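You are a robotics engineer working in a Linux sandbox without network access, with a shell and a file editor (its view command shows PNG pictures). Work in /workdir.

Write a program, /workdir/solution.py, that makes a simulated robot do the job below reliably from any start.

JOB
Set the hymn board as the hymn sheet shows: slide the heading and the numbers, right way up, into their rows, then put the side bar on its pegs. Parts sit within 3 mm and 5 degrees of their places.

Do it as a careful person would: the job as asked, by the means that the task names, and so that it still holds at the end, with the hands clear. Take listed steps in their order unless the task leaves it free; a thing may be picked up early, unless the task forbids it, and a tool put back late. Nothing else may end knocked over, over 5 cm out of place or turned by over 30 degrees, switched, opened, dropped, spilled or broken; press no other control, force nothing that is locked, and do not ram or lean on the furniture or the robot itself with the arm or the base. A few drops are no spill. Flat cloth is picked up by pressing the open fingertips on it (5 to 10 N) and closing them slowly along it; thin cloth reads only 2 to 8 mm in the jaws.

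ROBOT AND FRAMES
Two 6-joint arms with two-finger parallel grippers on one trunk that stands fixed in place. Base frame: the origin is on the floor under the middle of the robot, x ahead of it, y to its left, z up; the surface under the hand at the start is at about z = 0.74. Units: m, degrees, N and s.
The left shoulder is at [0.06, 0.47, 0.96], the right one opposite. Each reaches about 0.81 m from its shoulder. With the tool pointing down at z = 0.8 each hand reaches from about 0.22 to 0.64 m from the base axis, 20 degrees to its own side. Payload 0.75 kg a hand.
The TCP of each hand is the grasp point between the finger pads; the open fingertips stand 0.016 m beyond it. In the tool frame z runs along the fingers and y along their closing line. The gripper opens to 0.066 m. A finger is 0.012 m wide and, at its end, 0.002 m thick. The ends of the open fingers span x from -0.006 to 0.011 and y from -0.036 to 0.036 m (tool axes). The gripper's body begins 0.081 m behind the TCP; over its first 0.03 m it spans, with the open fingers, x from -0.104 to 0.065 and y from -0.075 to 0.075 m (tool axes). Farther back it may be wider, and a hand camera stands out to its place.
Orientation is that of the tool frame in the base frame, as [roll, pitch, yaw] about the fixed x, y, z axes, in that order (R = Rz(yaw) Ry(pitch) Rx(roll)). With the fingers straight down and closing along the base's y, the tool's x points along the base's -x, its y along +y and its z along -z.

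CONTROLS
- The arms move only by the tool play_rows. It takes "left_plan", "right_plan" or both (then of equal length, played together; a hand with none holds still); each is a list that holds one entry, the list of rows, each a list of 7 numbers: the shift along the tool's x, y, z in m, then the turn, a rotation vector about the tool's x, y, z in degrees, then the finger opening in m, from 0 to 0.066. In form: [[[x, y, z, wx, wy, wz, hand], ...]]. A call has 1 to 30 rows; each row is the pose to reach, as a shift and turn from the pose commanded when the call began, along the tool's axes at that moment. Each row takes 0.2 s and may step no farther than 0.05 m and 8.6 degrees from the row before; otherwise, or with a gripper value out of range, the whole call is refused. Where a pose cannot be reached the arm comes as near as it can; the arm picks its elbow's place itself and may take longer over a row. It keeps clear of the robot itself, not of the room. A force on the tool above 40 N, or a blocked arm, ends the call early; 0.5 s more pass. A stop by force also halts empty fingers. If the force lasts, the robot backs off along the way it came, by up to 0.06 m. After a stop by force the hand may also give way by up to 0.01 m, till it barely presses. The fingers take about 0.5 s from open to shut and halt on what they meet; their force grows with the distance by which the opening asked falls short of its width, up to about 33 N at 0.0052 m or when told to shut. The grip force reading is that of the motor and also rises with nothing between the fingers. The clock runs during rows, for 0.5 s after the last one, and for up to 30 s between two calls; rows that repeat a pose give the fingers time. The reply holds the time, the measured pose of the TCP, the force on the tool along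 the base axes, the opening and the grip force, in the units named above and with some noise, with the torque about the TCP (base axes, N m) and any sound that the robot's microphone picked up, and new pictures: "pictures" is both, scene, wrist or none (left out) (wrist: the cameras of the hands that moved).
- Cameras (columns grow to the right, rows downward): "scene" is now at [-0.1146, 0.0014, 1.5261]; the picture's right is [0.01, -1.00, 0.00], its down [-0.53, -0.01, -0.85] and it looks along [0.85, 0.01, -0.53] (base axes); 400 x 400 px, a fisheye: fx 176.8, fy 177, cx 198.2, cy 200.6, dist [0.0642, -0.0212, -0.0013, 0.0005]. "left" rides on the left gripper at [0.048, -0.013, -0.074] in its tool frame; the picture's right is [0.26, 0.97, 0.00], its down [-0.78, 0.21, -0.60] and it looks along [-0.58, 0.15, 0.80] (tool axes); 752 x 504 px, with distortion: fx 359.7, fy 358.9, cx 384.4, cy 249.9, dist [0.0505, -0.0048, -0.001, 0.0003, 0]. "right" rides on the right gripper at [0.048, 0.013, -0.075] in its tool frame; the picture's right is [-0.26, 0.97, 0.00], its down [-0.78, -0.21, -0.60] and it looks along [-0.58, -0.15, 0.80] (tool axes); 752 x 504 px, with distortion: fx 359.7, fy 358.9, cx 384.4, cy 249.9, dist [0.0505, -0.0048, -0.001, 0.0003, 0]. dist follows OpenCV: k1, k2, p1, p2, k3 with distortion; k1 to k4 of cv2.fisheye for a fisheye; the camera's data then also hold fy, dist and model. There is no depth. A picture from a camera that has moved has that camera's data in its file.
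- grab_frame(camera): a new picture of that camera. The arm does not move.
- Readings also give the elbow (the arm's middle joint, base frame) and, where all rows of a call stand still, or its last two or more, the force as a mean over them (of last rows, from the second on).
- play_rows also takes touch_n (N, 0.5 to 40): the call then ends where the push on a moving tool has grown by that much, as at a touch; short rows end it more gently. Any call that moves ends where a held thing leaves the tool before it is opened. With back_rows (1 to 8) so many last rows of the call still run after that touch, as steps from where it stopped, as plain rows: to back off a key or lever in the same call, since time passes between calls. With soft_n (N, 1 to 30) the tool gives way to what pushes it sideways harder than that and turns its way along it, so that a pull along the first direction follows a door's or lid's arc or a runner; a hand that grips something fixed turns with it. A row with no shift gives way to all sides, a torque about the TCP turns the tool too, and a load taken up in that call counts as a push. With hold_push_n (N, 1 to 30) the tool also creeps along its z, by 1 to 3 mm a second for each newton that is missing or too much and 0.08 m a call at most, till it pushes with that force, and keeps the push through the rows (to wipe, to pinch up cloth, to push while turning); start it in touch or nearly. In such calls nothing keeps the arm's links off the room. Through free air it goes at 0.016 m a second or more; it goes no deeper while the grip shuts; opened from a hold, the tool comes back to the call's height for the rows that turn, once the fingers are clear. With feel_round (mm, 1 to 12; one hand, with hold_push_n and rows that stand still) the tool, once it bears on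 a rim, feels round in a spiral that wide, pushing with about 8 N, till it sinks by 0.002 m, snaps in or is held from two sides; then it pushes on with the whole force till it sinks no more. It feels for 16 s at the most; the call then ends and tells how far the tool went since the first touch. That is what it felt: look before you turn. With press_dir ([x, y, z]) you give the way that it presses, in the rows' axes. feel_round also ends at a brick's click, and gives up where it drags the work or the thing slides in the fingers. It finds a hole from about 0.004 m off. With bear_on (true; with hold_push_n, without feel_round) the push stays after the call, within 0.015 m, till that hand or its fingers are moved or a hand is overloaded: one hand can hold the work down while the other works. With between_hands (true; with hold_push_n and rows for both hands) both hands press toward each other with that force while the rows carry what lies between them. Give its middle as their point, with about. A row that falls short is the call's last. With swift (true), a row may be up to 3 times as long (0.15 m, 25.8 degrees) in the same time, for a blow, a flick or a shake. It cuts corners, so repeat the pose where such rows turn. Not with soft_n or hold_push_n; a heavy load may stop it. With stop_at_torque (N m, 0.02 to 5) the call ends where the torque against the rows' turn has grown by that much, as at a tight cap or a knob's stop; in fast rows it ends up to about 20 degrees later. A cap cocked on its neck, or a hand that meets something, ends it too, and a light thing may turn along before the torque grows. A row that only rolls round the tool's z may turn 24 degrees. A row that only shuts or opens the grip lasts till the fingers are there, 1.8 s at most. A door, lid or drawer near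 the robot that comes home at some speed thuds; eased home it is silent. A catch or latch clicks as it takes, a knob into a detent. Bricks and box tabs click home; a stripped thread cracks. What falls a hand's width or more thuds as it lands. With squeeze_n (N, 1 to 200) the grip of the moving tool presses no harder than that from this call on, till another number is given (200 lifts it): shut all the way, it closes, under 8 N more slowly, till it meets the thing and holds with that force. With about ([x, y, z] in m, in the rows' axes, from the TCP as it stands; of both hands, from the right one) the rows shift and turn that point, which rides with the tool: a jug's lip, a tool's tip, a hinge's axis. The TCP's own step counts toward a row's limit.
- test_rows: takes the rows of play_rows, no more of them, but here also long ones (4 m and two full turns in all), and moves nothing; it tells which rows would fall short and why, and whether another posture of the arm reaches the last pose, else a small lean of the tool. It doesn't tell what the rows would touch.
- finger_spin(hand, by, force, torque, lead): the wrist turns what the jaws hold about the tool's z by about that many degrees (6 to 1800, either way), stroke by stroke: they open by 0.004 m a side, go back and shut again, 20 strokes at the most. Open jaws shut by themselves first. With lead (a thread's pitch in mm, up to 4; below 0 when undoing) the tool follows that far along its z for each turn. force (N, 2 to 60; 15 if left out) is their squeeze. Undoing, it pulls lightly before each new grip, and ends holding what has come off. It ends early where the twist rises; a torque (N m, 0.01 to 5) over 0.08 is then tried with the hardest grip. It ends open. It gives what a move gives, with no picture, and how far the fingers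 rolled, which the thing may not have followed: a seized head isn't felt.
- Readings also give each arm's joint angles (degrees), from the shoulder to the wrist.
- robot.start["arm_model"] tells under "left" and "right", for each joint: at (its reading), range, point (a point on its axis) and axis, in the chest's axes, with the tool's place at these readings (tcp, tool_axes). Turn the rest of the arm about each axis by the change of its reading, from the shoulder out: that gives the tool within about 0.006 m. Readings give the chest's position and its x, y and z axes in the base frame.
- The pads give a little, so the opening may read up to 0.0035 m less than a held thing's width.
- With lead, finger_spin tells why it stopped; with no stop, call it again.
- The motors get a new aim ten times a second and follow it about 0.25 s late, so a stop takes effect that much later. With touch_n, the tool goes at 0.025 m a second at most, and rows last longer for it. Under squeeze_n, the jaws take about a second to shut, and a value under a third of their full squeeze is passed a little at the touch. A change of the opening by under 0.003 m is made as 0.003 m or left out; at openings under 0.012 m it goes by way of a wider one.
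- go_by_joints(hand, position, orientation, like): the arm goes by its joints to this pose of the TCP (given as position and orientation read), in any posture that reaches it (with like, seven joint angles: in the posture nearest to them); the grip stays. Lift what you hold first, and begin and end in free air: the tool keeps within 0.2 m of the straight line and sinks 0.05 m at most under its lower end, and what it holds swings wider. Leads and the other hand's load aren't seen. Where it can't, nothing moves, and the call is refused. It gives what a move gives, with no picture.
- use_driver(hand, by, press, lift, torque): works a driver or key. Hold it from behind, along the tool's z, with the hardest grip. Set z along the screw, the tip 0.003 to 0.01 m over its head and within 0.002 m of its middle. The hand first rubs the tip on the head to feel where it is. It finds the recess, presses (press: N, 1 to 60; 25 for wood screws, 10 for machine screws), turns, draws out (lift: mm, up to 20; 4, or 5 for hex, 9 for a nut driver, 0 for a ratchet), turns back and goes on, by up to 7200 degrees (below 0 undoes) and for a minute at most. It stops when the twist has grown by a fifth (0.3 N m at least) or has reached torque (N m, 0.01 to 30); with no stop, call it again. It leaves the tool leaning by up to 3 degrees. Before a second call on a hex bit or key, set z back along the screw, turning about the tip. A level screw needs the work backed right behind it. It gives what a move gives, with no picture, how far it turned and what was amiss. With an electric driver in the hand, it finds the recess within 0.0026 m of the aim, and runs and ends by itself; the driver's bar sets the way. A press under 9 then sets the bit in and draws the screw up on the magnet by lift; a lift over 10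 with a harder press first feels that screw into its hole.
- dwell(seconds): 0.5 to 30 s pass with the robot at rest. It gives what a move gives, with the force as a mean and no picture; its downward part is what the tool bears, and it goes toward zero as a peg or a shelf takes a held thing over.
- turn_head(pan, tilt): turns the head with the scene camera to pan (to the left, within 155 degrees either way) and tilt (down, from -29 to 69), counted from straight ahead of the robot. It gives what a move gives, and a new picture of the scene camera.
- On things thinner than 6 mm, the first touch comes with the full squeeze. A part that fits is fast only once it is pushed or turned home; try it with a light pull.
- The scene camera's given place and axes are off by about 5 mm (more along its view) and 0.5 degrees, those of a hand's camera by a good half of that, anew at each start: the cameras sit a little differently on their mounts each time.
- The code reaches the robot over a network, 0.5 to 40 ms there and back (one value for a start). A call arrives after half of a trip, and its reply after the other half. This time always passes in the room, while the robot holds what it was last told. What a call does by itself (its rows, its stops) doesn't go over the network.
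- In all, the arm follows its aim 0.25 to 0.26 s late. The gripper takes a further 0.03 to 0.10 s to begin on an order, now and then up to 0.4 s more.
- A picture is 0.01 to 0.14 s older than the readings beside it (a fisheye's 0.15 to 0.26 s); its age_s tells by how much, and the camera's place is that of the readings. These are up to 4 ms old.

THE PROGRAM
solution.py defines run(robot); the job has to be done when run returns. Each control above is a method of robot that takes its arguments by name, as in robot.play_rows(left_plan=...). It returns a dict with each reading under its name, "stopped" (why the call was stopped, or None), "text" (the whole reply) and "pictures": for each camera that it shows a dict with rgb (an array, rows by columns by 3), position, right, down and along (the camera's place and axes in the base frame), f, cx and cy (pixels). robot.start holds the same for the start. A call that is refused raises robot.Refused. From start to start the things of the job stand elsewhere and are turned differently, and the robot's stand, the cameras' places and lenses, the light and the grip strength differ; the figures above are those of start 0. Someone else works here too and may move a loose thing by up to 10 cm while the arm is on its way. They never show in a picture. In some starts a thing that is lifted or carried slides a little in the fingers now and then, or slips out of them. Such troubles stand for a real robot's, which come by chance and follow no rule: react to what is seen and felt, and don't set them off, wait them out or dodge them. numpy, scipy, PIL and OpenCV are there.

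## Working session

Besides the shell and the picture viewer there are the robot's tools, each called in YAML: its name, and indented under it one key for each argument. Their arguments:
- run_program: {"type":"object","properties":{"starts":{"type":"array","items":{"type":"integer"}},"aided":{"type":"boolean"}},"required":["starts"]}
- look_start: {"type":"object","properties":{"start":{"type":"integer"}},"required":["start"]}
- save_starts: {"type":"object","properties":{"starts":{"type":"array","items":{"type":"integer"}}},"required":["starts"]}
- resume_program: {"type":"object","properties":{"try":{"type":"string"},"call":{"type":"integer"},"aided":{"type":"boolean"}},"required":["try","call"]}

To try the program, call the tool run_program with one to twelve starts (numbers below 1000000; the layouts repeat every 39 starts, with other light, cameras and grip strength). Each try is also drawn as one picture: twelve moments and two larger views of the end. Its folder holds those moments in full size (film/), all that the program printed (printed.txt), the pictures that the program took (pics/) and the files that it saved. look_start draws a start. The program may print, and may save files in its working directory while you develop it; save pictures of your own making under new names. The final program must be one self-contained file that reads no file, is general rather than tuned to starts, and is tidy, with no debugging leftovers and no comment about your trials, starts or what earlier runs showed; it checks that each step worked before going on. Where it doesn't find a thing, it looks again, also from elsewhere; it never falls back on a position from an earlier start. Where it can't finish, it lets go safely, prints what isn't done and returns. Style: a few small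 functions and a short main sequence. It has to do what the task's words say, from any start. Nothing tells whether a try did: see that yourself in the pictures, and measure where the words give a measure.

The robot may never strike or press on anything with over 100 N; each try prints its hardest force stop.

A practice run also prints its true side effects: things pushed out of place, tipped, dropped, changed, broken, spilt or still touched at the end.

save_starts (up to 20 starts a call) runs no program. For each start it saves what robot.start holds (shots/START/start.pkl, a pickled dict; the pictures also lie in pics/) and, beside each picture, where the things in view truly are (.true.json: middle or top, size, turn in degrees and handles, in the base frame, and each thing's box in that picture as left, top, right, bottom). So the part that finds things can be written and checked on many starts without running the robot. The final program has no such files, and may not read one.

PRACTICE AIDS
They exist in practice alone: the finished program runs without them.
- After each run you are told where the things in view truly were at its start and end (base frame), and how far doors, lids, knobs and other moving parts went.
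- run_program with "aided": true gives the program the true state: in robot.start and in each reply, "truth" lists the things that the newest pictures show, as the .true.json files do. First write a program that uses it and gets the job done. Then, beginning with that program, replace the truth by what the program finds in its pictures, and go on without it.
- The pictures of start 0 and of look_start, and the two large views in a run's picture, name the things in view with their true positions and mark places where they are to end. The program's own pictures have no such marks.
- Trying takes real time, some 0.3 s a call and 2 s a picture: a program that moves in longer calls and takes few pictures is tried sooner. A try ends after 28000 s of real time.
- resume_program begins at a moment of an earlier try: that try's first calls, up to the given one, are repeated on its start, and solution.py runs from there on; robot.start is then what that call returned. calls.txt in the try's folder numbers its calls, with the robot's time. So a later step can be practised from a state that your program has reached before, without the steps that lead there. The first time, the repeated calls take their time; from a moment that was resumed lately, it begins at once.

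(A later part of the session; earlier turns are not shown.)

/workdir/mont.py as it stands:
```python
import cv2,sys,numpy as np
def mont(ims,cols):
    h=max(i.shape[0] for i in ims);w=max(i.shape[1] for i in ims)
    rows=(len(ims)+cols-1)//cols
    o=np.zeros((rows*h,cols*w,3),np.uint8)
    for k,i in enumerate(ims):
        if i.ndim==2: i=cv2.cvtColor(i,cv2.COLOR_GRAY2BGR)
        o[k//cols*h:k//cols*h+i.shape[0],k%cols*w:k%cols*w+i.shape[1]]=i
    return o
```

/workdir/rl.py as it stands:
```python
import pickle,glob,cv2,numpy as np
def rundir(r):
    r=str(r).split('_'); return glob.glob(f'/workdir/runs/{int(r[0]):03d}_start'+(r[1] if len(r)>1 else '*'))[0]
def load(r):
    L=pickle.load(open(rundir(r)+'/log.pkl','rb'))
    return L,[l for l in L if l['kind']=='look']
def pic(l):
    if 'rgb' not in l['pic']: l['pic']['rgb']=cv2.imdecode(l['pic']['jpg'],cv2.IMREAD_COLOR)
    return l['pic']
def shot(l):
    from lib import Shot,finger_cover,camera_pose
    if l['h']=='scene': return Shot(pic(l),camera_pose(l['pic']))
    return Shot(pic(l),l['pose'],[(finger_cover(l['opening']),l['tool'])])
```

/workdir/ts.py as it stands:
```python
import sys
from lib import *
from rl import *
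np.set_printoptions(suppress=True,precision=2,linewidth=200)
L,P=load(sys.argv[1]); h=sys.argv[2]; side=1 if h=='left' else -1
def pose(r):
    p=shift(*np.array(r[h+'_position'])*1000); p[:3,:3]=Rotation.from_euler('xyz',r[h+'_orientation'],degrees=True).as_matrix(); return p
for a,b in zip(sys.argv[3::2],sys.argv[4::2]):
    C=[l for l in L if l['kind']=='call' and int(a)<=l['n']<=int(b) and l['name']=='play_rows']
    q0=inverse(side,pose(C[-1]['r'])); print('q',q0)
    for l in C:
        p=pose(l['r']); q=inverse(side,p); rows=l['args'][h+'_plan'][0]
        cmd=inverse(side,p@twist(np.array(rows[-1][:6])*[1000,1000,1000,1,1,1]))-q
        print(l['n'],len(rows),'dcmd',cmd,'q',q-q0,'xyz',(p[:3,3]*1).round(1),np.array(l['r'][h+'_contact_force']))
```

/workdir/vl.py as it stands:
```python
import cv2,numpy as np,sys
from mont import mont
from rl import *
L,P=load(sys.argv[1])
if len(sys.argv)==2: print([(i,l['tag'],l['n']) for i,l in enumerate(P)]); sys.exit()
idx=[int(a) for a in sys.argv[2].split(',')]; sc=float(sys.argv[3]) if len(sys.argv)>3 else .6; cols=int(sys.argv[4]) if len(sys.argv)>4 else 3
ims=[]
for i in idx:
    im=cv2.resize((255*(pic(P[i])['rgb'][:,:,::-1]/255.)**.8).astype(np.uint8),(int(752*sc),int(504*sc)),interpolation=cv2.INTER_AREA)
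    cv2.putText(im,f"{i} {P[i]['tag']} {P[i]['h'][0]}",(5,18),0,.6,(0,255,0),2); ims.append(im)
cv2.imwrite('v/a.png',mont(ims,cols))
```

run_program:
  starts: [1,2,3,4,6,7]

```text
start 1: the program ran to its end; ended at 1598 s after 846 calls; force stops 2, the hardest at 40 N; side effects: none; picture: runs/025_start1/film.png
truly, at the start (base frame, m): hymn board middle [0.431, 0.046, 0.754], turned -84.0 degrees; side bar middle [0.438, 0.387, 0.747], turned -91.0 degrees; number card middle [0.373, 0.228, 0.754], turned -84.0 degrees; number card middle [0.451, 0.3, 0.754], turned -88.0 degrees; number card middle [0.455, 0.232, 0.754], turned -88.0 degrees; number card middle [0.288, 0.292, 0.754], turned -89.0 degrees; number card middle [0.533, 0.305, 0.754], turned -86.0 degrees; number card middle [0.298, -0.217, 0.754], turned -106.0 degrees; number card middle [0.291, 0.224, 0.754], turned -87.0 degrees; number card middle [0.378, -0.236, 0.754], turned -103.0 degrees; number card middle [0.369, 0.296, 0.754], turned -87.0 degrees; number card middle [0.537, 0.237, 0.754], turned -88.0 degrees; number card middle [0.314, -0.151, 0.754], turned -103.0 degrees; number card middle [0.394, -0.17, 0.754], turned -102.0 degrees; heading card middle [0.49, -0.228, 0.754], turned -102.0 degrees; card rest middle [0.412, 0.264, 0.746], turned -87.0 degrees
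truly, at the end (base frame, m): hymn board middle [0.431, 0.052, 0.754], turned -83.0 degrees; side bar middle [0.438, 0.387, 0.747], turned -91.0 degrees; number card middle [0.373, 0.228, 0.754], turned -84.0 degrees; number card middle [0.451, 0.3, 0.754], turned -88.0 degrees; number card middle [0.455, 0.232, 0.754], turned -88.0 degrees; number card middle [0.288, 0.292, 0.754], turned -89.0 degrees; number card middle [0.533, 0.305, 0.754], turned -86.0 degrees; number card middle [0.22, -0.362, 0.754], turned -97.0 degrees; number card middle [0.291, 0.224, 0.754], turned -87.0 degrees; number card middle [0.301, -0.368, 0.754], turned -92.0 degrees; number card middle [0.369, 0.296, 0.754], turned -87.0 degrees; number card middle [0.537, 0.237, 0.754], turned -88.0 degrees; number card middle [0.224, -0.294, 0.754], turned -94.0 degrees; number card middle [0.327, -0.281, 0.749], turned -104.0 degrees; heading card middle [0.531, -0.078, 0.751], turned -100.0 degrees; brass keeper middle [0.297, -0.465, 0.748], turned -98.0 degrees
.25 -0.17] [-0.07 -0.02 -0.08 -0.87 -0.48 0.15]
751/115   board 0.79 45 [432.6 49.4 741.4 -0.1 -0.4 -83.5] [-0.01 0.17 0.29 -0.05 0.01 0.05]
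751/115   part 0.74 0.96 588 [127.4 99.9 31.8 -0.1 -2.9 -0.1] [ 0.13 -0.36 0.05 -0.13 0.1 -0. ] [ 0.03 -0.03 -0.1 -1.03 -0.28 0.16]
758/115   aim True [-0.5 0.2 -0.9 -0.2 0. 0.1]
759/115   down [-0.3 0.2 3.3 -0. 0. 0.1] [ 2.4 1.7 -0.5]
760/115   down [ 5.2 2.3 -0.6 -0.1 -0.3 0.5] [-14.1 -12.3 2.1]
761/116   board 0.57 43 [433. 51. 740.7 0.1 -0.2 -83.1] [-1.47 0.56 -0.68 0.23 0.22 0.4 ]
761/116   part 0.60 0.96 585 [110.5 102.6 13.1 0.3 -1. 0.8] [ 0.31 -0.54 0.98 0.44 1.27 0.25] [ 0.05 0.15 -0.4 -1.84 -0.57 -0.1 ]
761/116   miss [5.49 1.3 1.22]
764/117   board 0.80 45 [433.4 51. 741.6 -0.2 -0.4 -82.9] [-1.46 1. 0.21 -0.04 0.05 0.62]
764/117   part 0.91 0.96 577 [127.9 97.2 34.4 -0.2 -0.8 -0.7] [-0.01 -0.08 1.6 0.2 2.26 -0.21] [-0.03 -0.02 -0.31 -1.21 -0.57 0.12]
768/117   aim True [ 0.4 0. -0.1 0.1 -0.1 -0. ]
769/117   down [-1.2 1.5 2.1 0.5 0.4 0.2] [-3.4 -2.5 1.7]
770/117   down [ 4.8 1.7 12.9 1.1 0.3 -0.2] [-17.7 -12.6 4.6]
771/118   board 0.62 54 [432.8 51.2 740.7 0.1 -0.2 -83. ] [-0.27 -0.6 -0.89 0.27 0.22 -0.14]
771/118   part 0.71 0.95 570 [109.5 102.1 26.2 1.2 -0.2 -0.2] [ 0.19 -0.43 0.71 0.11 1.52 -0.04] [-0.04 -0.08 -0.23 -1.03 -0.49 0.21]
771/118   miss [ 4.5 1.41 14.93]
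774/119   board 0.81 38 [433.8 50.9 741.9 -0.2 -0.4 -82.9] [ 0.16 0.34 0.27 -0.05 -0.03 -0.04]
774/119   part 0.68 0.95 553 [132.6 98.2 38.9 -0.9 6.5 -0.4] [ 0.18 -0.31 4.96 -1.17 9.59 -0.42] [-1.67 -0.38 -0.74 0.51 -3.26 1.19]
787/119   aim False [ 7.3 -9.7 16.1 1.2 0.7 0.4]
789/120   board 0.74 20 [434.7 51.4 741.8 -0.2 -0.4 -83.2] [-0.37 0.99 -0.04 -0.04 0.01 -0.26]
789/120   part 0.63 0.64 394 [137.7 90.2 43.5 0.7 14. 1.1] [ 0.83 -0.62 9.06 -0.05 16.82 0.41] [ -1.51 -3.62 -8.36 4.41 -10.55 4.6 ]
802/120   aim False [ 25.8 -42.5 13.7 0.2 1.8 -0.2]
804/121   part 0.71 0.94 595 [156.2 63.8 38.7 1.3 7. -0. ] [-0.51 -0.13 5.06 0.69 9.56 -0.3 ] [-2.44 -0.45 -0.82 0.3 -2.24 1.25]
817/121   aim False [ 77.8 -120. -20.2 -2.8 1.7 -0.1]
819/122   part 0.68 0.94 591 [169.6 48.9 39. 1.3 -1.9 0.2] [-0.34 -0.11 0.72 0.06 0.5 -0.37] [ 0.39 0.08 -0.34 -0.7 0.13 -0.12]
832/122   aim False [ 42.3 -63. 10. -0.4 1.6 -1.7]
trying again: the part does not go in
835/122 trouble
842/123 find [434.7 51.4 740. 0. 0. -83.2] 0.63 518 [431.6 48.3 741. 0.1 -0.4 -83.2]
845/124 twins 0.98 [ 532.8 -78.5 750.3 -9.8 7.8 -100. ]
The job is not done: a part could not be set

start 2: the program ran to its end; ended at 909 s after 515 calls; force stops 12, the hardest at 45 N; side effects: none; picture: runs/025_start2/film.png
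truly, at the start (base frame, m): hymn board middle [0.524, -0.062, 0.754], turned -86.0 degrees; side bar middle [0.564, 0.336, 0.747], turned -105.0 degrees; number card middle [0.478, 0.132, 0.754], turned -92.0 degrees; number card middle [0.565, 0.193, 0.754], turned -95.0 degrees; number card middle [0.559, 0.125, 0.754], turned -96.0 degrees; number card middle [0.401, 0.206, 0.754], turned -97.0 degrees; number card middle [0.646, 0.187, 0.754], turned -93.0 degrees; number card middle [0.392, -0.343, 0.754], turned -90.0 degrees; number card middle [0.396, 0.138, 0.754], turned -94.0 degrees; number card middle [0.474, -0.339, 0.754], turned -87.0 degrees; number card middle [0.483, 0.2, 0.754], turned -95.0 degrees; number card middle [0.641, 0.119, 0.754], turned -96.0 degrees; number card middle [0.389, -0.275, 0.754], turned -87.0 degrees; number card middle [0.471, -0.271, 0.754], turned -86.0 degrees; heading card middle [0.579, -0.3, 0.754], turned -86.0 degrees; card rest middle [0.521, 0.163, 0.746], turned -95.0 degrees
truly, at the end (base frame, m): hymn board middle [0.527, -0.055, 0.754], turned -88.0 degrees; side bar middle [0.564, 0.336, 0.747], turned -105.0 degrees; number card middle [0.478, 0.132, 0.754], turned -92.0 degrees; number card middle [0.565, 0.193, 0.754], turned -95.0 degrees; number card middle [0.401, 0.206, 0.754], turned -97.0 degrees; number card middle [0.646, 0.187, 0.754], turned -93.0 degrees; number card middle [0.392, -0.343, 0.754], turned -90.0 degrees; number card middle [0.396, 0.138, 0.754], turned -94.0 degrees; number card middle [0.474, -0.339, 0.754], turned -87.0 degrees; number card middle [0.353, -0.027, 0.76], turned -85.0 degrees; number card middle [0.641, 0.119, 0.754], turned -96.0 degrees; number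 card middle [0.566, -0.015, 0.754], turned -88.0 degrees; number card middle [0.567, -0.053, 0.754], turned -88.0 degrees; heading card middle [0.628, -0.052, 0.754], turned -88.0 degrees; brass keeper middle [0.397, -0.49, 0.748], turned -82.0 degrees; folded teal t-shirt middle [0.508, 0.543, 0.791], turned -90.0 degrees
-0.4 -96.3]
473/103 carry 38.00 0.00 right [ 90. -20. -0.] [-0. -6.67] [ 81. -21.2 10.5 0. 0. 0. ]
475/104   board 0.75 77 [522.7 -59.5 740.4 -0.2 0.1 -87.5] [ 1.94 -0.3 0.33 -0.19 0.13 -0.05]
475/104   part 0.75 0.95 260 [ -33.4 -173.9 17.4 -0.1 -1.2 3. ] [ 1.17 0.06 1.2 -0.33 0.47 -0.08] [ 0.16 0.04 1.14 0.82 0.86 -0.11]
475/104   face 0.97449017
trying again: the right arm was stopped: stopped in row 3 (right hand): the force on the tool passed its limit at 40 N (the readings are from after the stop); the commanded pose is now the measured one
480/104 trouble
484/105 find [522.9 -57.6 740. 0. 0. -87.5] 0.75 593 [523. -57.4 740. 0. -0.1 -87.5]
486/106 twins 0.99 [347.7 -30.5 756.7 -0.8 -1.4 -84.3] 0.55 [473.7 133. 747.9 1.4 -1.2 -92.4] 0.68 [389.6 136.3 753. -0.7 -1.5 -93.5] 0.99 [394.5 205. 752.3 -0.1 -0.6 -96.4]
486/106 carry 38.00 0.00 right [ 90. -20. -0.] [-0. -6.67] [ 81. -21.2 10.5 0. 0. 0. ]
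488/107   board 0.80 78 [523. -59.4 740.2 -0.2 0. -87.6] [ 2.06 -0.1 0.23 -0.2 0.11 -0.05]
488/107   part 0.80 0.96 262 [ -33.3 -173.7 17.5 0.2 -1.3 3. ] [ 1.19 0.21 0.71 1. 0.05 -0.23] [ 0.12 0.05 1.04 0.92 1.18 -0.06]
488/107   face 0.97037566
trying again: the right arm was stopped: stopped in row 3 (right hand): the force on the tool passed its limit at 40 N (the readings are from after the stop); the commanded pose is now the measured one
494/107 trouble
498/108 find [523. -57.4 740. 0. 0. -87.5] 0.73 573 [523.1 -57.1 739.9 -0. -0. -87.6]
500/109 twins 0.99 [347.8 -29.9 756.4 0.2 -1.4 -84.5] 0.55 [472.7 131.8 749.8 0.4 -1.5 -92.2] 0.67 [389. 135.6 755.4 -5. -1.3 -94.4] 0.99 [394.5 205.5 751.8 0.1 -0.4 -96.4]
500/109 carry 38.00 0.00 right [ 90. -20. -0.] [-0. -6.67] [ 81. -21.2 10.5 0. 0. 0. ]
502/110   board 0.77 76 [523.1 -59. 740.3 -0.2 0.1 -87.6] [ 1.93 -0.07 0.43 -0.18 0.12 -0.03]
502/110   part 0.73 0.98 268 [ -33.3 -173.7 17.6 0.2 -1.4 3. ] [ 1.23 0.27 1.07 0.01 -0.05 -0.05] [ 0.15 0.02 1.15 0.93 1.15 -0.08]
502/110   face 0.9741462
trying again: the right arm was stopped: stopped in row 3 (right hand): the force on the tool passed its limit at 42 N (the readings are from after the stop); the commanded pose is now the measured one
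508/110 trouble
512/111 find [523.1 -57.1 740. 0. 0. -87.6] 0.75 585 [523.4 -57.1 740.1 -0. 0. -87.6]
514/112 twins 0.99 [348.1 -29.8 756.5 -0.3 -1.2 -84.5] 0.54 [472.8 131.5 749.8 0.7 -2. -92.5] 0.66 [389.6 136.4 752.7 -0.4 -2. -93.4] 1.00 [394.5 204.8 752.4 -0.1 -0.6 -96.2]
The job is not done: a part could not be set

start 3: the program ran to its end; ended at 790 s after 351 calls; force stops 0; side effects: none; picture: runs/025_start3/film.png
truly, at the start (base frame, m): hymn board middle [0.391, 0.027, 0.754], turned -89.0 degrees; side bar middle [0.362, 0.383, 0.747], turned 75.0 degrees; number card middle [0.333, 0.195, 0.754], turned -88.0 degrees; number card middle [0.416, 0.263, 0.754], turned -91.0 degrees; number card middle [0.415, 0.195, 0.754], turned -92.0 degrees; number card middle [0.252, 0.264, 0.754], turned -93.0 degrees; number card middle [0.498, 0.262, 0.754], turned -90.0 degrees; number card middle [0.258, -0.28, 0.754], turned -99.0 degrees; number card middle [0.251, 0.196, 0.754], turned -90.0 degrees; number card middle [0.34, -0.29, 0.754], turned -96.0 degrees; number card middle [0.334, 0.263, 0.754], turned -91.0 degrees; number card middle [0.497, 0.194, 0.754], turned -92.0 degrees; number card middle [0.267, -0.213, 0.754], turned -97.0 degrees; number card middle [0.348, -0.223, 0.754], turned -95.0 degrees; heading card middle [0.45, -0.27, 0.754], turned -96.0 degrees; card rest middle [0.374, 0.229, 0.746], turned -91.0 degrees
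truly, at the end (base frame, m): hymn board middle [0.392, 0.029, 0.754], turned -89.0 degrees; side bar middle [0.362, 0.383, 0.747], turned 75.0 degrees; number card middle [0.333, 0.195, 0.754], turned -88.0 degrees; number card middle [0.416, 0.263, 0.754], turned -91.0 degrees; number card middle [0.433, -0.007, 0.754], turned -89.0 degrees; number card middle [0.252, 0.264, 0.754], turned -93.0 degrees; number card middle [0.498, 0.262, 0.754], turned -90.0 degrees; number card middle [0.258, -0.28, 0.754], turned -99.0 degrees; number card middle [0.251, 0.196, 0.754], turned -90.0 degrees; number card middle [0.34, -0.29, 0.754], turned -96.0 degrees; number card middle [0.373, -0.053, 0.754], turned -89.0 degrees; number card middle [0.497, 0.194, 0.754], turned -92.0 degrees; number card middle [0.431, 0.069, 0.754], turned -89.0 degrees; number card middle [0.432, 0.031, 0.754], turned -89.0 degrees; heading card middle [0.494, 0.032, 0.754], turned -89.0 degrees; ticket drum middle [0.42, -0.49, 0.795], turned 174.0 degrees

318/85 twins 0.99 [375.8 -49.1 751.5 0.9 0.4 -86.5] 0.57 [430. 75. 750. 0.2 -1.5 -87.1] 0.55 [393.9 67.9 759.2 -3.6 2.4 92.9]
318/85 carry 38.00 0.00 left [ 90. -20. -0.] [-0. -6.67] [ 81. -21.2 10.5 0. 0. 0. ]
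321/86   board 0.80 225 [387.2 32.6 737.1 0.1 -0.8 -87.2] [-4.14 -1.12 -2.55 0.05 0.04 0.05]
321/86   part 0.51 0.17 45 [ 81.7 -13.8 14.9 0.8 1.3 0.1] [ 0.39 1.62 1.65 0.02 0.11 -0.54] [ 0.06 0.85 -3.27 -0.37 1.2 0.19]
321/86   face 0.719056
trying again: a part is not where it was
321/86 trouble
323/87 find [387.2 32.6 740. 0. 0. -87.2] 0.75 623 [388.6 28.6 740.1 0.1 -0.8 -87.2]
326/88 twins 0.99 [375.9 -49.4 750.9 0.6 -0.7 -86.5] 0.57 [430. 74.5 750.3 0.5 -1.7 -87.4]
326/88 carry 38.00 0.00 left [ 90. -20. -0.] [-0. -6.67] [ 81. -21.2 10.5 0. 0. 0. ]
329/89   board 0.81 226 [387.3 32.6 737.3 0.1 -0.7 -87.1] [-4.11 -1.09 -2.74 0.07 0.18 0.08]
329/89   part 0.52 0.17 45 [ 81.6 -13.8 14.8 0.2 -0.1 0.5] [ 0.16 1.7 2.13 -0.27 -0.01 -0.16] [ 0.03 0.91 -3.17 -0.07 1.87 -0.18]
329/89   face 0.68877107
trying again: a part is not where it was
329/89 trouble
331/90 find [387.3 32.6 740. 0. 0. -87.1] 0.75 628 [388.9 28.6 739.9 0.1 -0.9 -87.2]
334/91 twins 1.00 [376.2 -49.5 751.7 1.4 -4.6 -86.6] 0.54 [430. 74.3 751.3 -0. -1.8 -86.9] 0.51 [394.6 67.8 757.3 -7.4 4.6 93. ]
334/91 carry 38.00 0.00 left [ 90. -20. -0.] [-0. -6.67] [ 81. -21.2 10.5 0. 0. 0. ]
337/92   board 0.82 207 [387.3 32.5 737.3 -0. -0.7 -87.1] [-3.93 -1.38 -2.49 -0.16 0.15 0.08]
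337/92   part 0.51 0.15 40 [ 81.5 -13.8 15.1 1.6 -3.2 0.8] [0.21 1.52 1.71 0.21 0.74 0.3 ] [ 0.1 0.99 -4.61 -1.04 0.28 -0.5 ]
337/92   face 0.7173174
trying again: a part is not where it was
337/92 trouble
339/93 find [387.3 32.5 740. 0. 0. -87.1] 0.75 623 [388.8 28.7 739.9 0.1 -0.9 -87.2]
342/94 twins 0.99 [376.2 -49.3 751.7 1.8 -4.8 -86.6] 0.56 [430.3 75.3 749.9 0.9 -1.6 -87. ] 0.53 [394.8 68.6 755.9 -7.3 4.2 92.9]
342/94 carry 38.00 0.00 left [ 90. -20. -0.] [-0. -6.67] [ 81. -21.2 10.5 0. 0. 0. ]
345/95   board 0.80 202 [387.3 32.6 737.2 -0.1 -0.7 -87.1] [-4.03 -1.31 -2.72 -0.14 0.12 0.09]
345/95   part 0.51 0.15 41 [ 80.3 -13.7 15.4 0.8 -3.2 0.8] [-0.95 1.58 1.97 -1.03 0.85 0.34] [ 1.31 1.08 -5.09 -0.12 -0.24 -0.43]
345/95   face 0.68628365
trying again: a part is not where it was
345/95 trouble
347/96 find [387.3 32.6 740. 0. 0. -87.1] 0.75 614 [388.5 28.7 739.7 0. -0.9 -87.2]
350/97 twins 0.99 [376. -49.4 751.5 1.2 -4.3 -86.6] 0.56 [430.1 74.9 750.3 0.6 -1.9 -87. ]
The job is not done: a part could not be set

start 4: the program ran to its end; ended at 1177 s after 651 calls; force stops 0; side effects: none; picture: runs/025_start4/film.png
truly, at the start (base frame, m): hymn board middle [0.434, 0.039, 0.754], turned -87.0 degrees; side bar middle [0.408, 0.419, 0.747], turned -101.0 degrees; number card middle [0.387, 0.21, 0.754], turned -87.0 degrees; number card middle [0.469, 0.278, 0.754], turned -91.0 degrees; number card middle [0.469, 0.21, 0.754], turned -91.0 degrees; number card middle [0.305, 0.278, 0.754], turned -92.0 degrees; number card middle [0.551, 0.278, 0.754], turned -89.0 degrees; number card middle [0.313, -0.226, 0.754], turned -87.0 degrees; number card middle [0.305, 0.21, 0.754], turned -90.0 degrees; number card middle [0.395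, -0.219, 0.754], turned -85.0 degrees; number card middle [0.387, 0.278, 0.754], turned -90.0 degrees; number card middle [0.551, 0.21, 0.754], turned -91.0 degrees; number card middle [0.308, -0.158, 0.754], turned -85.0 degrees; number card middle [0.389, -0.151, 0.754], turned -84.0 degrees; heading card middle [0.499, -0.176, 0.754], turned -84.0 degrees; card rest middle [0.433, -0.182, 0.746], turned -85.0 degrees
truly, at the end (base frame, m): hymn board middle [0.438, 0.046, 0.754], turned -85.0 degrees; side bar middle [0.408, 0.419, 0.747], turned -101.0 degrees; number card middle [0.387, 0.21, 0.754], turned -87.0 degrees; number card middle [0.469, 0.278, 0.754], turned -91.0 degrees; number card middle [0.481, 0.012, 0.754], turned -85.0 degrees; number card middle [0.305, 0.278, 0.754], turned -92.0 degrees; number card middle [0.424, -0.038, 0.754], turned -85.0 degrees; number card middle [0.311, -0.23, 0.754], turned -91.0 degrees; number card middle [0.305, 0.21, 0.754], turned -90.0 degrees; number card middle [0.393, -0.228, 0.754], turned -88.0 degrees; number card middle [0.42, 0.013, 0.754], turned -85.0 degrees; number card middle [0.551, 0.21, 0.754], turned -91.0 degrees; number card middle [0.474, 0.088, 0.754], turned -85.0 degrees; number card middle [0.478, 0.05, 0.754], turned -85.0 degrees; heading card middle [0.539, 0.055, 0.754], turned -85.0 degrees; ticket drum middle [0.47, -0.425, 0.795], turned 180.0 degrees
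.44148326
594/125   board 0.69 120 [431.3 42. 738.8 -0.3 -0.7 -85.5] [ 0.19 0.13 -0.49 -0.04 -0.01 -0.02]
594/125   part 0.77 0.70 195 [ 81.2 -22.5 32.9 -0.5 -0.2 -0.2] [ 0.25 0.26 -0.33 -0.48 -0.15 -0.02] [-0.37 0.78 2.34 0.48 -0.07 -0.12]
594/125   face 0.5027132
607/125   aim False [-0.8 -0.5 -1.5 -0.1 0.3 0.2]
608/125   down [ 0.9 1. 2.6 0.2 0. -0.1] [ 0.5 -2.7 7.6]
609/126   board 0.65 116 [431.5 42.2 739.1 -0.3 -0.7 -85.6] [-0.19 0.2 0.31 0.05 -0.06 -0.08]
609/126   part 0.76 0.72 200 [ 82.1 -20.2 12.7 0.5 0.2 0.1] [ 0.04 0.09 -0.06 0.37 0.15 0.06] [-0.35 0.58 2.18 1.24 0.3 0.04]
609/126   face 0.53018993
609/126   miss [1.14 1.04 2.17]
613/127   board 0.67 199 [431.2 42.1 739.2 -0.1 -0.9 -85.5] [ 0. -0.29 0.16 0.22 -0.13 0.13]
613/127   part 0.91 0.92 254 [ 81.9 -21.7 9.8 0. 1.3 -0.3] [-0.16 -1.69 -2.63 -0.29 0.96 -0.23] [-0.12 0.17 1.34 -0.17 0.45 -0. ]
613/127   face 0.9917561
613/127 carry 38.00 0.00 right [ 90. -20. -0.] [-0. -6.67] [ 81. -21.2 10.5 0. 0. 0. ]
616/128   board 0.74 268 [431.3 40.6 740. 0.3 -0.3 -85.4] [ 1.54 -0.09 0.74 0.39 0.62 0.08]
616/128   part 0.90 0.73 203 [ 81.4 -21.8 8.5 -0.1 -0.4 -0.1] [ 1.14 -0.09 -1.51 0.28 -1.12 0.29] [ 0.44 0.27 2.73 -0.42 0.53 -0.23]
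616/128   face 0.9871008
630/128   at False [-1. 1.2 2.5 0.2 0.7 -0.3]
631/128   shut 37.80 [-3.4 0.3 2.4 0.3 0.8 0.2]
633/129   board 0.66 186 [431.1 40.7 740.2 0.3 -0.2 -85.4] [-0.15 -0.13 0.14 -0.04 0.02 -0. ]
633/129   part 0.89 0.64 176 [ 76. -20.7 45.9 0.2 0.5 -0. ] [-3.71 -0.54 0.54 0.3 0.44 -0. ] [ 0.43 0.44 2.1 0.2 0.82 -0.24]
633/129   face 0.53833
635/130   board 0.72 155 [431.3 40.7 740.2 0.3 -0.2 -85.4] [ 0.08 0.13 0. -0.03 0.04 0.01]
635/130   part 0.73 0.64 177 [ 80.8 -21.6 30.1 0.2 0.2 0. ] [-0.2 0.02 0.03 -0.14 -0.03 0.09] [ 0.52 0.41 2.45 0.13 0.31 -0.19]
635/130   face 0.53901875
644/130   aim True [ 0.3 -0.2 0.1 -0.1 -0.1 -0. ]
645/130   down [ 1.7 -1. -1.7 -0.3 -0.5 -0.1] [-2.8 -2.2 2.1]
646/131   board 0.66 134 [431.4 40.5 740. 0.3 -0.3 -85.4] [ 0.2 0.12 -0.16 0.07 -0.15 -0.03]
646/131   part 0.77 0.64 177 [ 82.4 -22. 9.1 -0.2 -0.6 -0.1] [-0.15 0.31 0.33 0.15 -0.24 -0.02] [ 0.51 0.33 2.4 0.31 -0.02 -0.24]
646/131   face 0.5395998
646/131   miss [1.4 0.78 1.45]
650/132   board 0.73 273 [431.4 40.7 740.2 0.4 -0.2 -85.4] [-0.23 0.03 0.21 0.03 0.11 0.02]
650/132   part 1.00 0.77 214 [ 82.1 -21.9 8.5 -0.2 -0.7 -0.1] [-0.49 0.1 -0.5 0.08 -0. -0.03] [ 0.45 0.37 2.72 -0.18 0.43 -0.18]
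650/132   face 0.99216527
The job is not done: a part could not be set

start 6: the program ran to its end; ended at 1747 s after 944 calls; force stops 10, the hardest at 49 N; side effects: none; picture: runs/025_start6/film.png
truly, at the start (base frame, m): hymn board middle [0.436, 0.141, 0.754], turned -88.0 degrees; side bar middle [0.482, 0.542, 0.747], turned -90.0 degrees; number card middle [0.426, 0.343, 0.754], turned -87.0 degrees; number card middle [0.508, 0.411, 0.754], turned -90.0 degrees; number card middle [0.508, 0.343, 0.754], turned -91.0 degrees; number card middle [0.344, 0.41, 0.754], turned -92.0 degrees; number card middle [0.59, 0.412, 0.754], turned -89.0 degrees; number card middle [0.338, -0.092, 0.754], turned -99.0 degrees; number card middle [0.344, 0.342, 0.754], turned -89.0 degrees; number card middle [0.42, -0.101, 0.754], turned -96.0 degrees; number card middle [0.426, 0.411, 0.754], turned -90.0 degrees; number card middle [0.59, 0.344, 0.754], turned -91.0 degrees; number card middle [0.346, -0.024, 0.754], turned -97.0 degrees; number card middle [0.428, -0.034, 0.754], turned -95.0 degrees; heading card middle [0.53, -0.08, 0.754], turned -96.0 degrees; card rest middle [0.467, 0.377, 0.746], turned -90.0 degrees
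truly, at the end (base frame, m): hymn board middle [0.439, 0.133, 0.754], turned -89.0 degrees; side bar middle [0.482, 0.542, 0.747], turned -90.0 degrees; number card middle [0.426, 0.343, 0.754], turned -87.0 degrees; number card middle [0.508, 0.411, 0.754], turned -90.0 degrees; number card middle [0.481, 0.097, 0.754], turned -89.0 degrees; number card middle [0.417, 0.172, 0.754], turned -89.0 degrees; number card middle [0.358, 0.1, 0.754], turned -90.0 degrees; number card middle [0.42, 0.096, 0.754], turned -89.0 degrees; number card middle [0.418, 0.134, 0.754], turned -89.0 degrees; number card middle [0.385, -0.135, 0.749], turned -104.0 degrees; number card middle [0.426, 0.411, 0.754], turned -90.0 degrees; number card middle [0.59, 0.344, 0.754], turned -91.0 degrees; number card middle [0.478, 0.173, 0.754], turned -89.0 degrees; number card middle [0.479, 0.135, 0.754], turned -89.0 degrees; heading card middle [0.54, 0.136, 0.754], turned -89.0 degrees; raffle sign middle [0.292, -0.565, 0.768], turned -90.0 degrees
the tool passed its limit at 40 N (the readings are from after the stop); the commanded pose is now the measured one
894/184 trouble
899/185 find [443.1 137.6 740. 0. 0. -87.8] 0.74 648 [443. 137.8 740.3 0.1 -0.8 -87.7]
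902/186 twins 1.00 [ 394.9 -132.2 743.8 -0.9 -6.5 -102.6] 0.66 [425.7 97.3 754.4 -0.9 -0.1 -87.1] 0.83 [424.1 140.9 749.4 0.1 0.1 -87.5] 0.64 [486. 144.3 748.9 1.4 -2.8 -88.6]
902/186 carry 38.00 0.00 right [ 90. -20. -0.] [-0. -6.67] [ 81. -82.2 10.5 0. 0. 0. ]
904/187   part 0.52 0.55 160 [269. -59.9 1.1 -3.5 -8.4 -13.3] [ 1.53 -1.01 1.13 -2.13 -2.73 1.41] [-2.36 -0.38 -3.48 1.42 1.24 -1.33]
904/187   face 0.9581675
trying again: a part is not where it was
904/187 trouble
909/188 find [443. 137.8 740. 0. 0. -87.7] 0.74 645 [443.2 137.5 740.6 0.1 -0.8 -87.8]
912/189 twins 0.98 [ 394.8 -132.2 744.7 -1.4 -6. -102.3] 0.65 [425.7 98.2 754.1 -1.3 0.1 -87. ] 0.82 [424. 141.2 749.8 0.1 0.1 -87.5] 0.60 [488. 152.8 742.2 0.9 -2.3 -88.5]
912/189 carry 38.00 0.00 right [ 90. -20. -0.] [-0. -6.67] [ 81. -82.2 10.5 0. 0. 0. ]
914/190   part 0.54 0.56 163 [268.7 -60. 0.1 -2.6 -7.5 -13.3] [ 1.27 -0.75 -0.51 -0.73 -2.37 1.14] [-2.08 -0.26 -2.08 0.36 0.86 -1.39]
914/190   face 0.96889013
trying again: the right arm was stopped: stopped in row 3 (right hand): the force on the tool passed its limit at 40 N (the readings are from after the stop); the commanded pose is now the measured one
919/190 trouble
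924/191 find [443.2 137.5 740. 0. 0. -87.8] 0.75 644 [442.9 137.5 740.3 0. -0.9 -87.7]
927/192 twins 0.98 [ 394.9 -132.2 743.6 -1.7 -3.3 -102.3] 0.64 [425.7 98.9 752.8 -1. -0.1 -87. ] 0.84 [424. 140.6 749.7 0.2 -0.3 -87.7] 0.55 [484.4 138.5 754.4 1.1 -3.6 -88.6]
927/192 carry 38.00 0.00 right [ 90. -20. -0.] [-0. -6.67] [ 81. -82.2 10.5 0. 0. 0. ]
929/193   part 0.52 0.63 183 [268.3 -59.6 1. -3.8 -3.8 -13.5] [ 1.06 -0.79 1.73 -1.76 -1.36 1.03] [-1.82 -0.01 -2.63 1.99 0.49 -1.44]
929/193   face 0.9693872
trying again: the right arm was stopped: stopped in row 3 (right hand): the force on the tool passed its limit at 40 N (the readings are from after the stop); the commanded pose is now the measured one
935/193 trouble
940/194 find [442.9 137.5 740. 0. 0. -87.7] 0.72 624 [443.2 137.4 740.5 0.1 -0.8 -87.8]
943/195 twins 0.83 [ 406.3 -377.5 753.8 0.1 3.3 173.5] 0.99 [ 395. -132.2 744.5 -1. -5.7 -102.5] 0.68 [425.7 96.9 755.4 -1.1 -0.4 -87.1] 0.83 [424.2 140.8 750.1 0.2 0.1 -87.5] 0.62 [485.9 143.8 750.1 1.1 -3. -88.7]
The job is not done: a part could not be set

start 7: the program ran to its end; ended at 1255 s after 642 calls; force stops 8, the hardest at 50 N; side effects: hymnb on the floor; picture: runs/025_start7/film.png
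truly, at the start (base frame, m): hymn board middle [0.457, 0.115, 0.754], turned -90.0 degrees; side bar middle [0.459, 0.458, 0.747], turned -98.0 degrees; number card middle [0.362, 0.284, 0.754], turned -88.0 degrees; number card middle [0.445, 0.351, 0.754], turned -91.0 degrees; number card middle [0.444, 0.283, 0.754], turned -92.0 degrees; number card middle [0.281, 0.353, 0.754], turned -93.0 degrees; number card middle [0.527, 0.35, 0.754], turned -89.0 degrees; number card middle [0.297, -0.136, 0.754], turned -91.0 degrees; number card middle [0.28, 0.285, 0.754], turned -90.0 degrees; number card middle [0.379, -0.134, 0.754], turned -88.0 degrees; number card middle [0.363, 0.352, 0.754], turned -91.0 degrees; number card middle [0.526, 0.282, 0.754], turned -92.0 degrees; number card middle [0.296, -0.068, 0.754], turned -89.0 degrees; number card middle [0.378, -0.066, 0.754], turned -87.0 degrees; heading card middle [0.485, -0.097, 0.754], turned -88.0 degrees; card rest middle [0.403, 0.318, 0.746], turned -91.0 degrees
truly, at the end (base frame, m): hymn board middle [0.436, 0.117, 0.754], turned -89.0 degrees; side bar middle [0.459, 0.458, 0.747], turned -98.0 degrees; number card middle [0.362, 0.284, 0.754], turned -88.0 degrees; number card middle [0.445, 0.351, 0.754], turned -91.0 degrees; number card middle [0.444, 0.283, 0.754], turned -92.0 degrees; number card middle [0.281, 0.353, 0.754], turned -93.0 degrees; number card middle [0.527, 0.35, 0.754], turned -89.0 degrees; number card middle [0.148, -0.249, 0.752], turned -126.0 degrees; number card middle [0.28, 0.285, 0.754], turned -90.0 degrees; number card middle [0.201, -0.276, 0.754], turned -127.0 degrees; number card middle [0.363, 0.352, 0.754], turned -91.0 degrees; number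 card middle [0.526, 0.282, 0.754], turned -92.0 degrees; number card middle [0.188, -0.248, 0.746], turned -101.0 degrees; heading card middle [0.344, 0.109, 0.758], turned -83.0 degrees; brass keeper middle [0.297, -0.415, 0.748], turned -98.0 degrees; raffle sign middle [0.292, -0.615, 0.768], turned -90.0 degrees
[ 5.9 -92.9 16.6 -6.1 1.3 5.2] [1.17 0.85 1.55 1.63 1.43 0.28] [ 0.07 -0.06 0.13 -0.52 -0.79 0.05]
trying again: the right arm was stopped: stopped in row 3 (right hand): the force on the tool passed its limit at 40 N (the readings are from after the stop); the commanded pose is now the measured one
558/80 trouble
564/81 find [452.3 126.5 740. 0. 0. -87. ] 0.71 582 [451.2 125.4 740.2 -0. -0.4 -87.1]
566/82 twins 0.89 [358.8 116.6 755. -2.2 -0.5 -81.8]
566/82 carry 114.00 1.78 right [180. -31. -0.] [55.43 -0. ] [105. 100.8 12.5 0. -2. 0. ]
570/83   board 0.71 155 [451.9 126.6 740.3 -0.1 -0.1 -87. ] [-1.17 0.75 0.19 -0.04 0.32 0.14]
570/83   part 0.71 0.95 541 [ 6. -92.8 16.4 -5.1 1.4 5.2] [ 0.92 0.55 1.92 -2.96 1.71 0.14] [ 0.08 -0.16 -0.13 -1.45 -0.94 0.02]
trying again: the right arm was stopped: stopped in row 3 (right hand): the force on the tool passed its limit at 42 N (the readings are from after the stop); the commanded pose is now the measured one
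583/83 trouble
589/84 find [451.9 126.6 740. 0. 0. -87. ] 0.71 578 [451.1 125.5 740. -0. -0.5 -87.1]
591/85 twins 0.92 [358.8 116.6 755.2 -2.9 -0.3 -81.9]
591/85 carry 114.00 1.78 right [180. -31. -0.] [55.43 -0. ] [105. 100.8 12.5 0. -2. 0. ]
595/86   board 0.73 152 [452.1 126.5 740.3 -0. -0.1 -87. ] [-0.98 1.04 0.3 0.02 0.36 0.14]
595/86   part 0.74 0.95 499 [ 5.9 -92.8 16.4 -5.2 1.3 5.2] [ 0.99 0.7 1.52 -2.3 1.56 0.21] [ 0.13 -0.16 -0.17 -1.64 -0.95 0.02]
trying again: the right arm was stopped: stopped in row 3 (right hand): the force on the tool passed its limit at 48 N (the readings are from after the stop); the commanded pose is now the measured one
607/86 trouble
613/87 find [452.1 126.5 740. 0. 0. -87. ] 0.72 573 [451. 125.2 740. -0.1 -0.4 -87.1]
615/88 twins 0.91 [358.8 116.7 756.5 -8.6 0.1 -82. ]
615/88 carry 114.00 1.75 right [180. -31. -0.] [55.43 -0. ] [105. 100.8 12.5 0. -2. 0. ]
619/89   board 0.79 136 [452.2 126.6 740.3 -0.1 -0.1 -87. ] [-1.31 1.28 0.32 0.06 0.29 0.14]
619/89   part 0.74 0.94 482 [ 5.9 -92.8 16.6 -6.1 1.3 5.2] [1.03 0.83 0.63 2.45 1.02 0.33] [ 0.06 -0.09 -0.02 -0.64 -0.77 0.07]
trying again: the right arm was stopped: stopped in row 3 (right hand): the force on the tool passed its limit at 43 N (the readings are from after the stop); the commanded pose is now the measured one
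633/89 trouble
639/90 find [452.2 126.6 740. 0. 0. -87. ] 0.72 556 [451. 125.4 739.8 -0.1 -0.3 -87.1]
641/91 twins 0.91 [358.7 117. 756.3 -8.9 0.2 -82. ]
The job is not done: a part could not be set
```

```bash
cd /workdir && cat > lg.sh <<'E'
#!/bin/bash
# lg.sh RUN_START [regex] [from] [to]
f=$(ls -d runs/0*${1%_*}_start${1#*_})/printed.txt
grep -v -E "calib|solve| card |face " $f | grep -E "${2:-.}" | awk -v a=${3:-0} -v b=${4:-99999} '{n=$1+0; if(n>0)c=n; if(c>=a&&c<=b)print}' | sed -e 's/  */ /g; s/\[ /[/g; s/ \]/]/g; s/\. / /g; s/\.\]/]/g' | cut -c1-${W:-125}
E
chmod +x lg.sh; grep -E "solve" runs/025_start1/printed.txt | sed -n '6p;12p' | cut -c1-150; ./lg.sh 25_1 . 0 200
```

```text
21/6 solve [ 0. 0.19 -0.44 0.53 -0.28 0.44 -0.29 -0.28 0.19 -0.05 0.07 0.22 -1.09 -0.6 0.86 0.21] 3.27
37/12 solve [ 0. 0.09 -0.12 -1.4 0.66 -1.42 0.18 -0.27 -0.07 0.04 0.14 -0.02 0.12 0.82 -0.07 -0.07] 1.84
37/12 board [431.8 41.6 740 0 0 -84.4] [-0.8 -8.1 0 0 0 1.1]
50/16 tiles 12
50/16 likeness [1 1 1 1 1 1 1 1 1 1 1 1] [1 6 2 4 11 8 0 7 5 3 10 9] [0 0 0 0 0 0 0 0 0 0 0 0]
50/16 carry 114.00 0.00 right [180 -20 -0] [36.67 -0] [105 100.8 12.5 0 -2 0]
53/17 part 0.87 0.95 651 [277 35.6 13.7 0.2 0.8 -18.1] [0.3 1.16 0.45 0.97 0.41 -0.16] [-0.02 0 -0.17 -0.15 -0.24 -0.01]
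trying again: the right arm did not get where it was sent
58/17 trouble
64/18 find [431.8 41.6 740 0 0 -84.4] 0.74 597 [431.5 41.8 740.6 0 -0.5 -84.4]
67/19 twins 0.98 [506.8 -479.7 758.6 11.1 -0.2 179.9] 0.97 [493.4 -229.1 753.5 1 0.2 -102.3]
67/19 carry 114.00 0.00 right [180 -20 -0] [36.67 -0] [105 100.8 12.5 0 -2 0]
71/20 part 1.00 0.94 652 [277.3 35.8 10.7 0.2 1.1 -18] [1.31 0.96 0.06 -0.66 0.45 -0.16] [-0.07 -0.03 -0.12 0.18 -0.35 0.01]
trying again: the right arm was stopped: stopped in row 7 (right hand): the force on the tool passed its limit at 40 N (the r
74/20 trouble
80/21 find [431.5 41.8 740 0 0 -84.4] 0.72 569 [431.4 41.5 740.8 0.1 -0.4 -84.4]
83/22 twins 0.98 [506.2 -471.3 768.4 8.8 0 179.9] 0.98 [493.6 -229.1 754 2.8 0.5 -102.4]
83/22 carry 114.00 0.00 right [180 -20 -0] [36.67 -0] [105 100.8 12.5 0 -2 0]
87/23 part 0.98 0.99 691 [276.9 36.2 10.9 1.4 0.6 -18] [1.09 0.94 -0.33 -1.22 -0.28 -0.1] [0.02 -0.07 -0.03 -0.82 0.09 0.02]
91/23 at True [-1.4 0.7 0.5 0.2 0 -0.2]
92/23 shut 51.30 [-1.6 -1.5 0.1 -0.3 0.1 -0.2]
94/24 part 0.94 0.95 592 [276.9 34.1 43.4 0.7 0.6 -18.7] [-0.11 -0.93 -0.17 0.42 -0.16 -0.79] [0.06 0.03 -0.09 -0.71 0.24 -0.
96/25 board 0.75 41 [433.4 44.5 740.9 -0 -0.4 -84.3] [-2.71 2.23 0.04 -0.08 0.03 0.1]
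96/25 part 0.94 0.95 590 [130.1 97.4 32.9 0 -3.1 -0.1] [-0.1 -0.2 0.05 -0.08 0.09 -0.02] [0.11 0.05 -0.11 -0.96 0.29 -0.08]
108/25 aim True [0 -0.2 -0.2 -0.1 0.1 -0.1]
109/25 down [0.2 1 0.2 0.1 -0.1 -0.1] [-7.2 -4.6 2.3]
110/25 down [8.1 4.3 -1.2 0.2 -0.4 -0.6] [-12.8 -10.7 2.8]
111/26 board 0.56 45 [433.4 45.4 740.5 0.1 -0.3 -83.8] [-0.94 0.14 -0.35 0.12 0.12 0.54]
111/26 part 0.72 0.96 591 [113.2 104.6 14.8 -0.1 2.7 -0.4] [0.24 -0.52 3.22 -0.24 5.07 0.17] [0.14 0.07 0.1 -0.9 0.59 -0.12]
111/26 miss [8.23 4.09 5.41]
114/27 board 0.66 35 [434 45.7 741 -0.1 -0.3 -83.9] [-1.2 0.76 0.12 -0.03 0.05 0.42]
114/27 part 0.96 0.95 578 [129.1 99.4 34.6 -0.1 -1.3 -0.5] [0.18 -0 1.24 -0.2 1.98 0.02] [0.13 0.1 0.01 -0.77 0.55 -0.15]
124/27 aim True [0.3 0.4 1.2 -0.1 0 0.1]
125/27 down [1.5 -1.6 -4.1 -0.3 -0.3 -0] [-11.5 -7.8 1.3]
126/27 down [3.1 -1.5 0.8 0.1 0 -0.4] [1.3 0.8 0.9]
127/28 board 0.74 40 [433 45.2 740.1 0.1 -0.1 -83.8] [0.4 -1.03 -0.86 0.13 0.18 0.1]
127/28 part 0.64 0.95 572 [107.9 98.7 16.4 -0.7 5.7 -0.7] [-0.04 -0.6 2.94 -0.81 7.69 -0.3] [-1.52 -0.27 -0.41 0.96 -2.47 0.9
127/28 miss [3.09 1.62 8.98]
130/29 board 0.78 28 [434.5 46.2 740.9 -0.1 -0.3 -84] [-0.37 0.61 -0.08 -0.01 0.04 -0.09]
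130/29 part 0.56 0.93 563 [131.1 97.6 42.3 -0.8 6.7 -0.2] [0.29 -0.26 5.17 -1.4 9.72 -0.1] [-3.32 -0.73 -1.78 2.1 -5.54 1.91]
143/29 aim False [12.2 -17.2 12 0.5 0.6 0.1]
145/30 board 0.00 0 [434.5 46.2 740.9 -0.1 -0.3 -84] [-0 -0 0 0 0 -0]
trying again: the board is not where it was
147/30 trouble
154/31 find [434.5 46.2 740 0 0 -84] 0.70 563 [432 42.9 740.5 0 -0.5 -84]
157/32 twins 0.97 [495.6 -489 751.8 -0.5 -0.3 -179.5] 0.99 [493.5 -230 753.4 3.4 0.9 -101.8]
157/32 carry 114.00 0.00 right [180 -20 -0] [36.67 -0] [105 100.8 12.5 0 -2 0]
161/33 part 0.92 0.98 667 [279.4 33.4 10.8 1.2 0.8 -17.9] [1.17 1.07 0.31 -2.02 -0.53 -0.12] [0.06 -0.05 -0.01 -0.35 0.01 -0.
165/33 at True [0.7 1.4 0.6 0.1 0.2 -0.5]
166/33 shut 51.30 [-0.7 0.8 0.4 -0 0.2 -0.2]
168/34 part 0.87 0.95 590 [281 33.9 45 1.2 0.6 -17.8] [-0.11 0.78 -0.43 -0.23 -0.34 -0.08] [0.08 0.02 -0.1 -0.73 0.28 -0.07]
170/35 board 0.74 37 [433.5 45.7 740.5 -0.1 -0.5 -83.9] [-2.62 1.76 0.02 -0.06 0.04 0.11]
170/35 part 0.89 0.95 590 [134.3 93.8 29.7 -0.4 -3.5 0] [0.11 -0.58 0.16 -0.18 0.09 0.04] [0.09 0.04 -0.02 -0.8 0.39 -0.07]
174/35 aim True [0.3 0.1 0.1 -0.3 -0.2 0]
175/35 down [5.3 -3.1 -7.6 -0.9 -0.5 -0.3] [3.3 1.9 0.8]
176/35 down [3.8 -2.3 -2.8 -0.4 -0.5 -0.2] [-7.7 -5 2.1]
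177/36 board 0.49 42 [433.2 45.8 740.4 0.1 -0.3 -83.9] [-0.09 -0.24 -0.09 0.19 0.12 0]
177/36 part 0.71 0.96 570 [109.7 98.6 17.5 -1 11.2 -1.7] [1.14 0.04 7.6 -0.53 13.66 -1.35] [-0.25 -2.52 -7.81 4.89 -10.06 3.2
177/36 miss [5.45 1.07 13.7]
180/37 board 0.79 26 [434.3 46.2 740.4 -0.1 -0.4 -83.9] [-0.4 0.85 -0.12 -0.02 0.04 0.05]
180/37 part 0.92 0.94 559 [131.3 96.7 30.2 -0.3 -2.9 -0.3] [-0.06 -0.24 0.43 -0.12 0.6 -0.35] [0.1 0.1 0.1 -0.52 0.54 -0.13]
193/37 aim False [2 -3.7 1.2 0.3 0 -0]
195/38 board 0.79 22 [434.5 46 740.3 -0.1 -0.4 -84] [0.24 0.15 -0.04 -0 0.02 -0.09]
195/38 part 0.55 0.81 492 [129.6 93.2 30.1 -1.7 13 1.5] [0.23 -1.07 7.92 -1.21 16.58 1.37] [1.83 -2.98 -8.13 3.49 -14.31 5.42
```

```bash
cd /workdir && python3 vl.py 25_1 17,19,20,25,26,28,29,36,38 0.62 3; python3 ts.py 25_1 right 53 58 71 74 97 110 | cut -c1-170
```

```text
q [ 19.98  32.47 101.63  32.09  35.34 101.  ]
54 4 dcmd [ 0. -0.  0. -0. -0. -0.] q [-1.77 -1.95 -0.67 -3.49  5.61  2.76] xyz [ 482.8 -264.9  803. ] [0.6 0.5 2.9]
55 7 dcmd [ 0.32  3.97  0.47  3.82 -4.86 -4.63] q [ 0.35 -1.16 -0.49 -0.89  0.51  2.48] xyz [ 489.5 -246.2  799.3] [-6.1  5.4 37.9]
57 8 dcmd [-2.26  3.8   1.06  0.47 -0.46 -3.8 ] q [0. 0. 0. 0. 0. 0.] xyz [ 486.4 -249.6  788.2] [-3.   6.8 25.8]
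q [ 19.24  30.92 101.5   30.57  35.33 104.27]
72 4 dcmd [ 0.  0.  0. -0.  0.  0.] q [-0.32 -1.31  0.95 -2.6   3.07 -0.1 ] xyz [ 482.  -263.8  803.8] [0.5 0.3 1.9]
73 7 dcmd [-0.62  4.37 -1.02  3.28 -2.94 -3.81] q [0. 0. 0. 0. 0. 0.] xyz [ 494.2 -256.2  800.6] [0.9 1.5 5.8]
q [ 32.31  65.06  38.52  18.31  68.8  114.37]
97 7 dcmd [ 0.26  2.94 -3.25  0.04  0.33  0.26] q [-0.79 -3.46  5.44 -0.36 -1.11 -1.54] xyz [ 547.9 -103.8  779.5] [1.7 0.9 2. ]
98 3 dcmd [ 0.14  0.   -0.35  0.    0.   -0.  ] q [-0.59 -3.12  4.89 -0.46 -0.81 -1.35] xyz [ 547.1 -102.   778.7] [-12.   -7.7   1.6]
99 3 dcmd [ 0.   -1.52 -0.06 -0.    0.03  0.01] q [-0.61 -3.1   4.8  -0.25 -0.78 -1.53] xyz [ 547.2 -101.5  779.2] [14.2  7.9 -3.8]
100 3 dcmd [-0.36 -0.09 -0.02 -0.02  0.01  0.01] q [-0.62 -3.19  4.8  -0.24 -0.64 -1.71] xyz [ 547.  -101.6  780.1] [-1.6 -0.2 -4.2]
101 3 dcmd [-0.11  0.   -0.56 -0.    0.    0.  ] q [-0.72 -3.2   4.25 -0.23 -0.71 -1.46] xyz [ 550.1 -101.   783.3] [-1.5 -1.1 -2.7]
102 3 dcmd [-0.   -0.    0.65 -0.   -0.    0.  ] q [-0.77 -3.14  4.8  -0.33 -0.89 -1.64] xyz [ 548.7 -102.8  779.6] [14.1  8.4 -3.8]
103 3 dcmd [ 0.    0.    0.    0.31  0.24 -0.  ] q [-0.75 -3.25  5.31  0.16 -1.11 -1.65] xyz [ 546.9 -102.1  778.5] [ 9.1  6.  -3.2]
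104 3 dcmd [ 0.   -0.19 -0.01 -0.42  0.    0.  ] q [-0.79 -3.25  5.19 -0.34 -0.77 -1.54] xyz [ 547.2 -104.   778.5] [ 7.2  4.  -5.1]
105 3 dcmd [ 0.32 -0.   -0.52  0.02 -0.   -0.01] q [-0.8  -3.27  4.98 -0.28 -0.58 -1.79] xyz [ 547.5 -103.6  779.9] [ 3.8  0.8 -3.4]
106 3 dcmd [ 0.    0.    0.    0.29 -0.31 -0.  ] q [-0.75 -3.33  4.43 -0.2  -0.69 -1.7 ] xyz [ 549.8 -101.4  783.7] [ 9.4  6.1 -3.2]
107 3 dcmd [-0.01  1.69  0.58 -0.   -0.04 -0.01] q [-0.77 -3.27  4.96 -0.02 -1.03 -1.78] xyz [ 548.5 -102.   780.4] [-5.6 -4.1  0.9]
108 3 dcmd [-0.    0.   -0.   -0.    0.21  0.  ] q [-0.75 -3.37  5.2  -0.05 -1.01 -1.59] xyz [ 547.6 -102.3  780.1] [-7.2 -3.6  1.5]
109 4 dcmd [ 0.    0.74 -0.48 -0.42 -0.77 -0.21] q [-0.72 -2.64  4.67 -0.29 -1.29 -1.62] xyz [ 548.8 -102.3  775.1] [-7.2 -4.6  2.3]
110 10 dcmd [ 1.38  3.78 -7.15  0.81  2.67  2.47] q [0. 0. 0. 0. 0. 0.] xyz [550.7 -90.3 772.6] [-12.8 -10.7   2.8]
```

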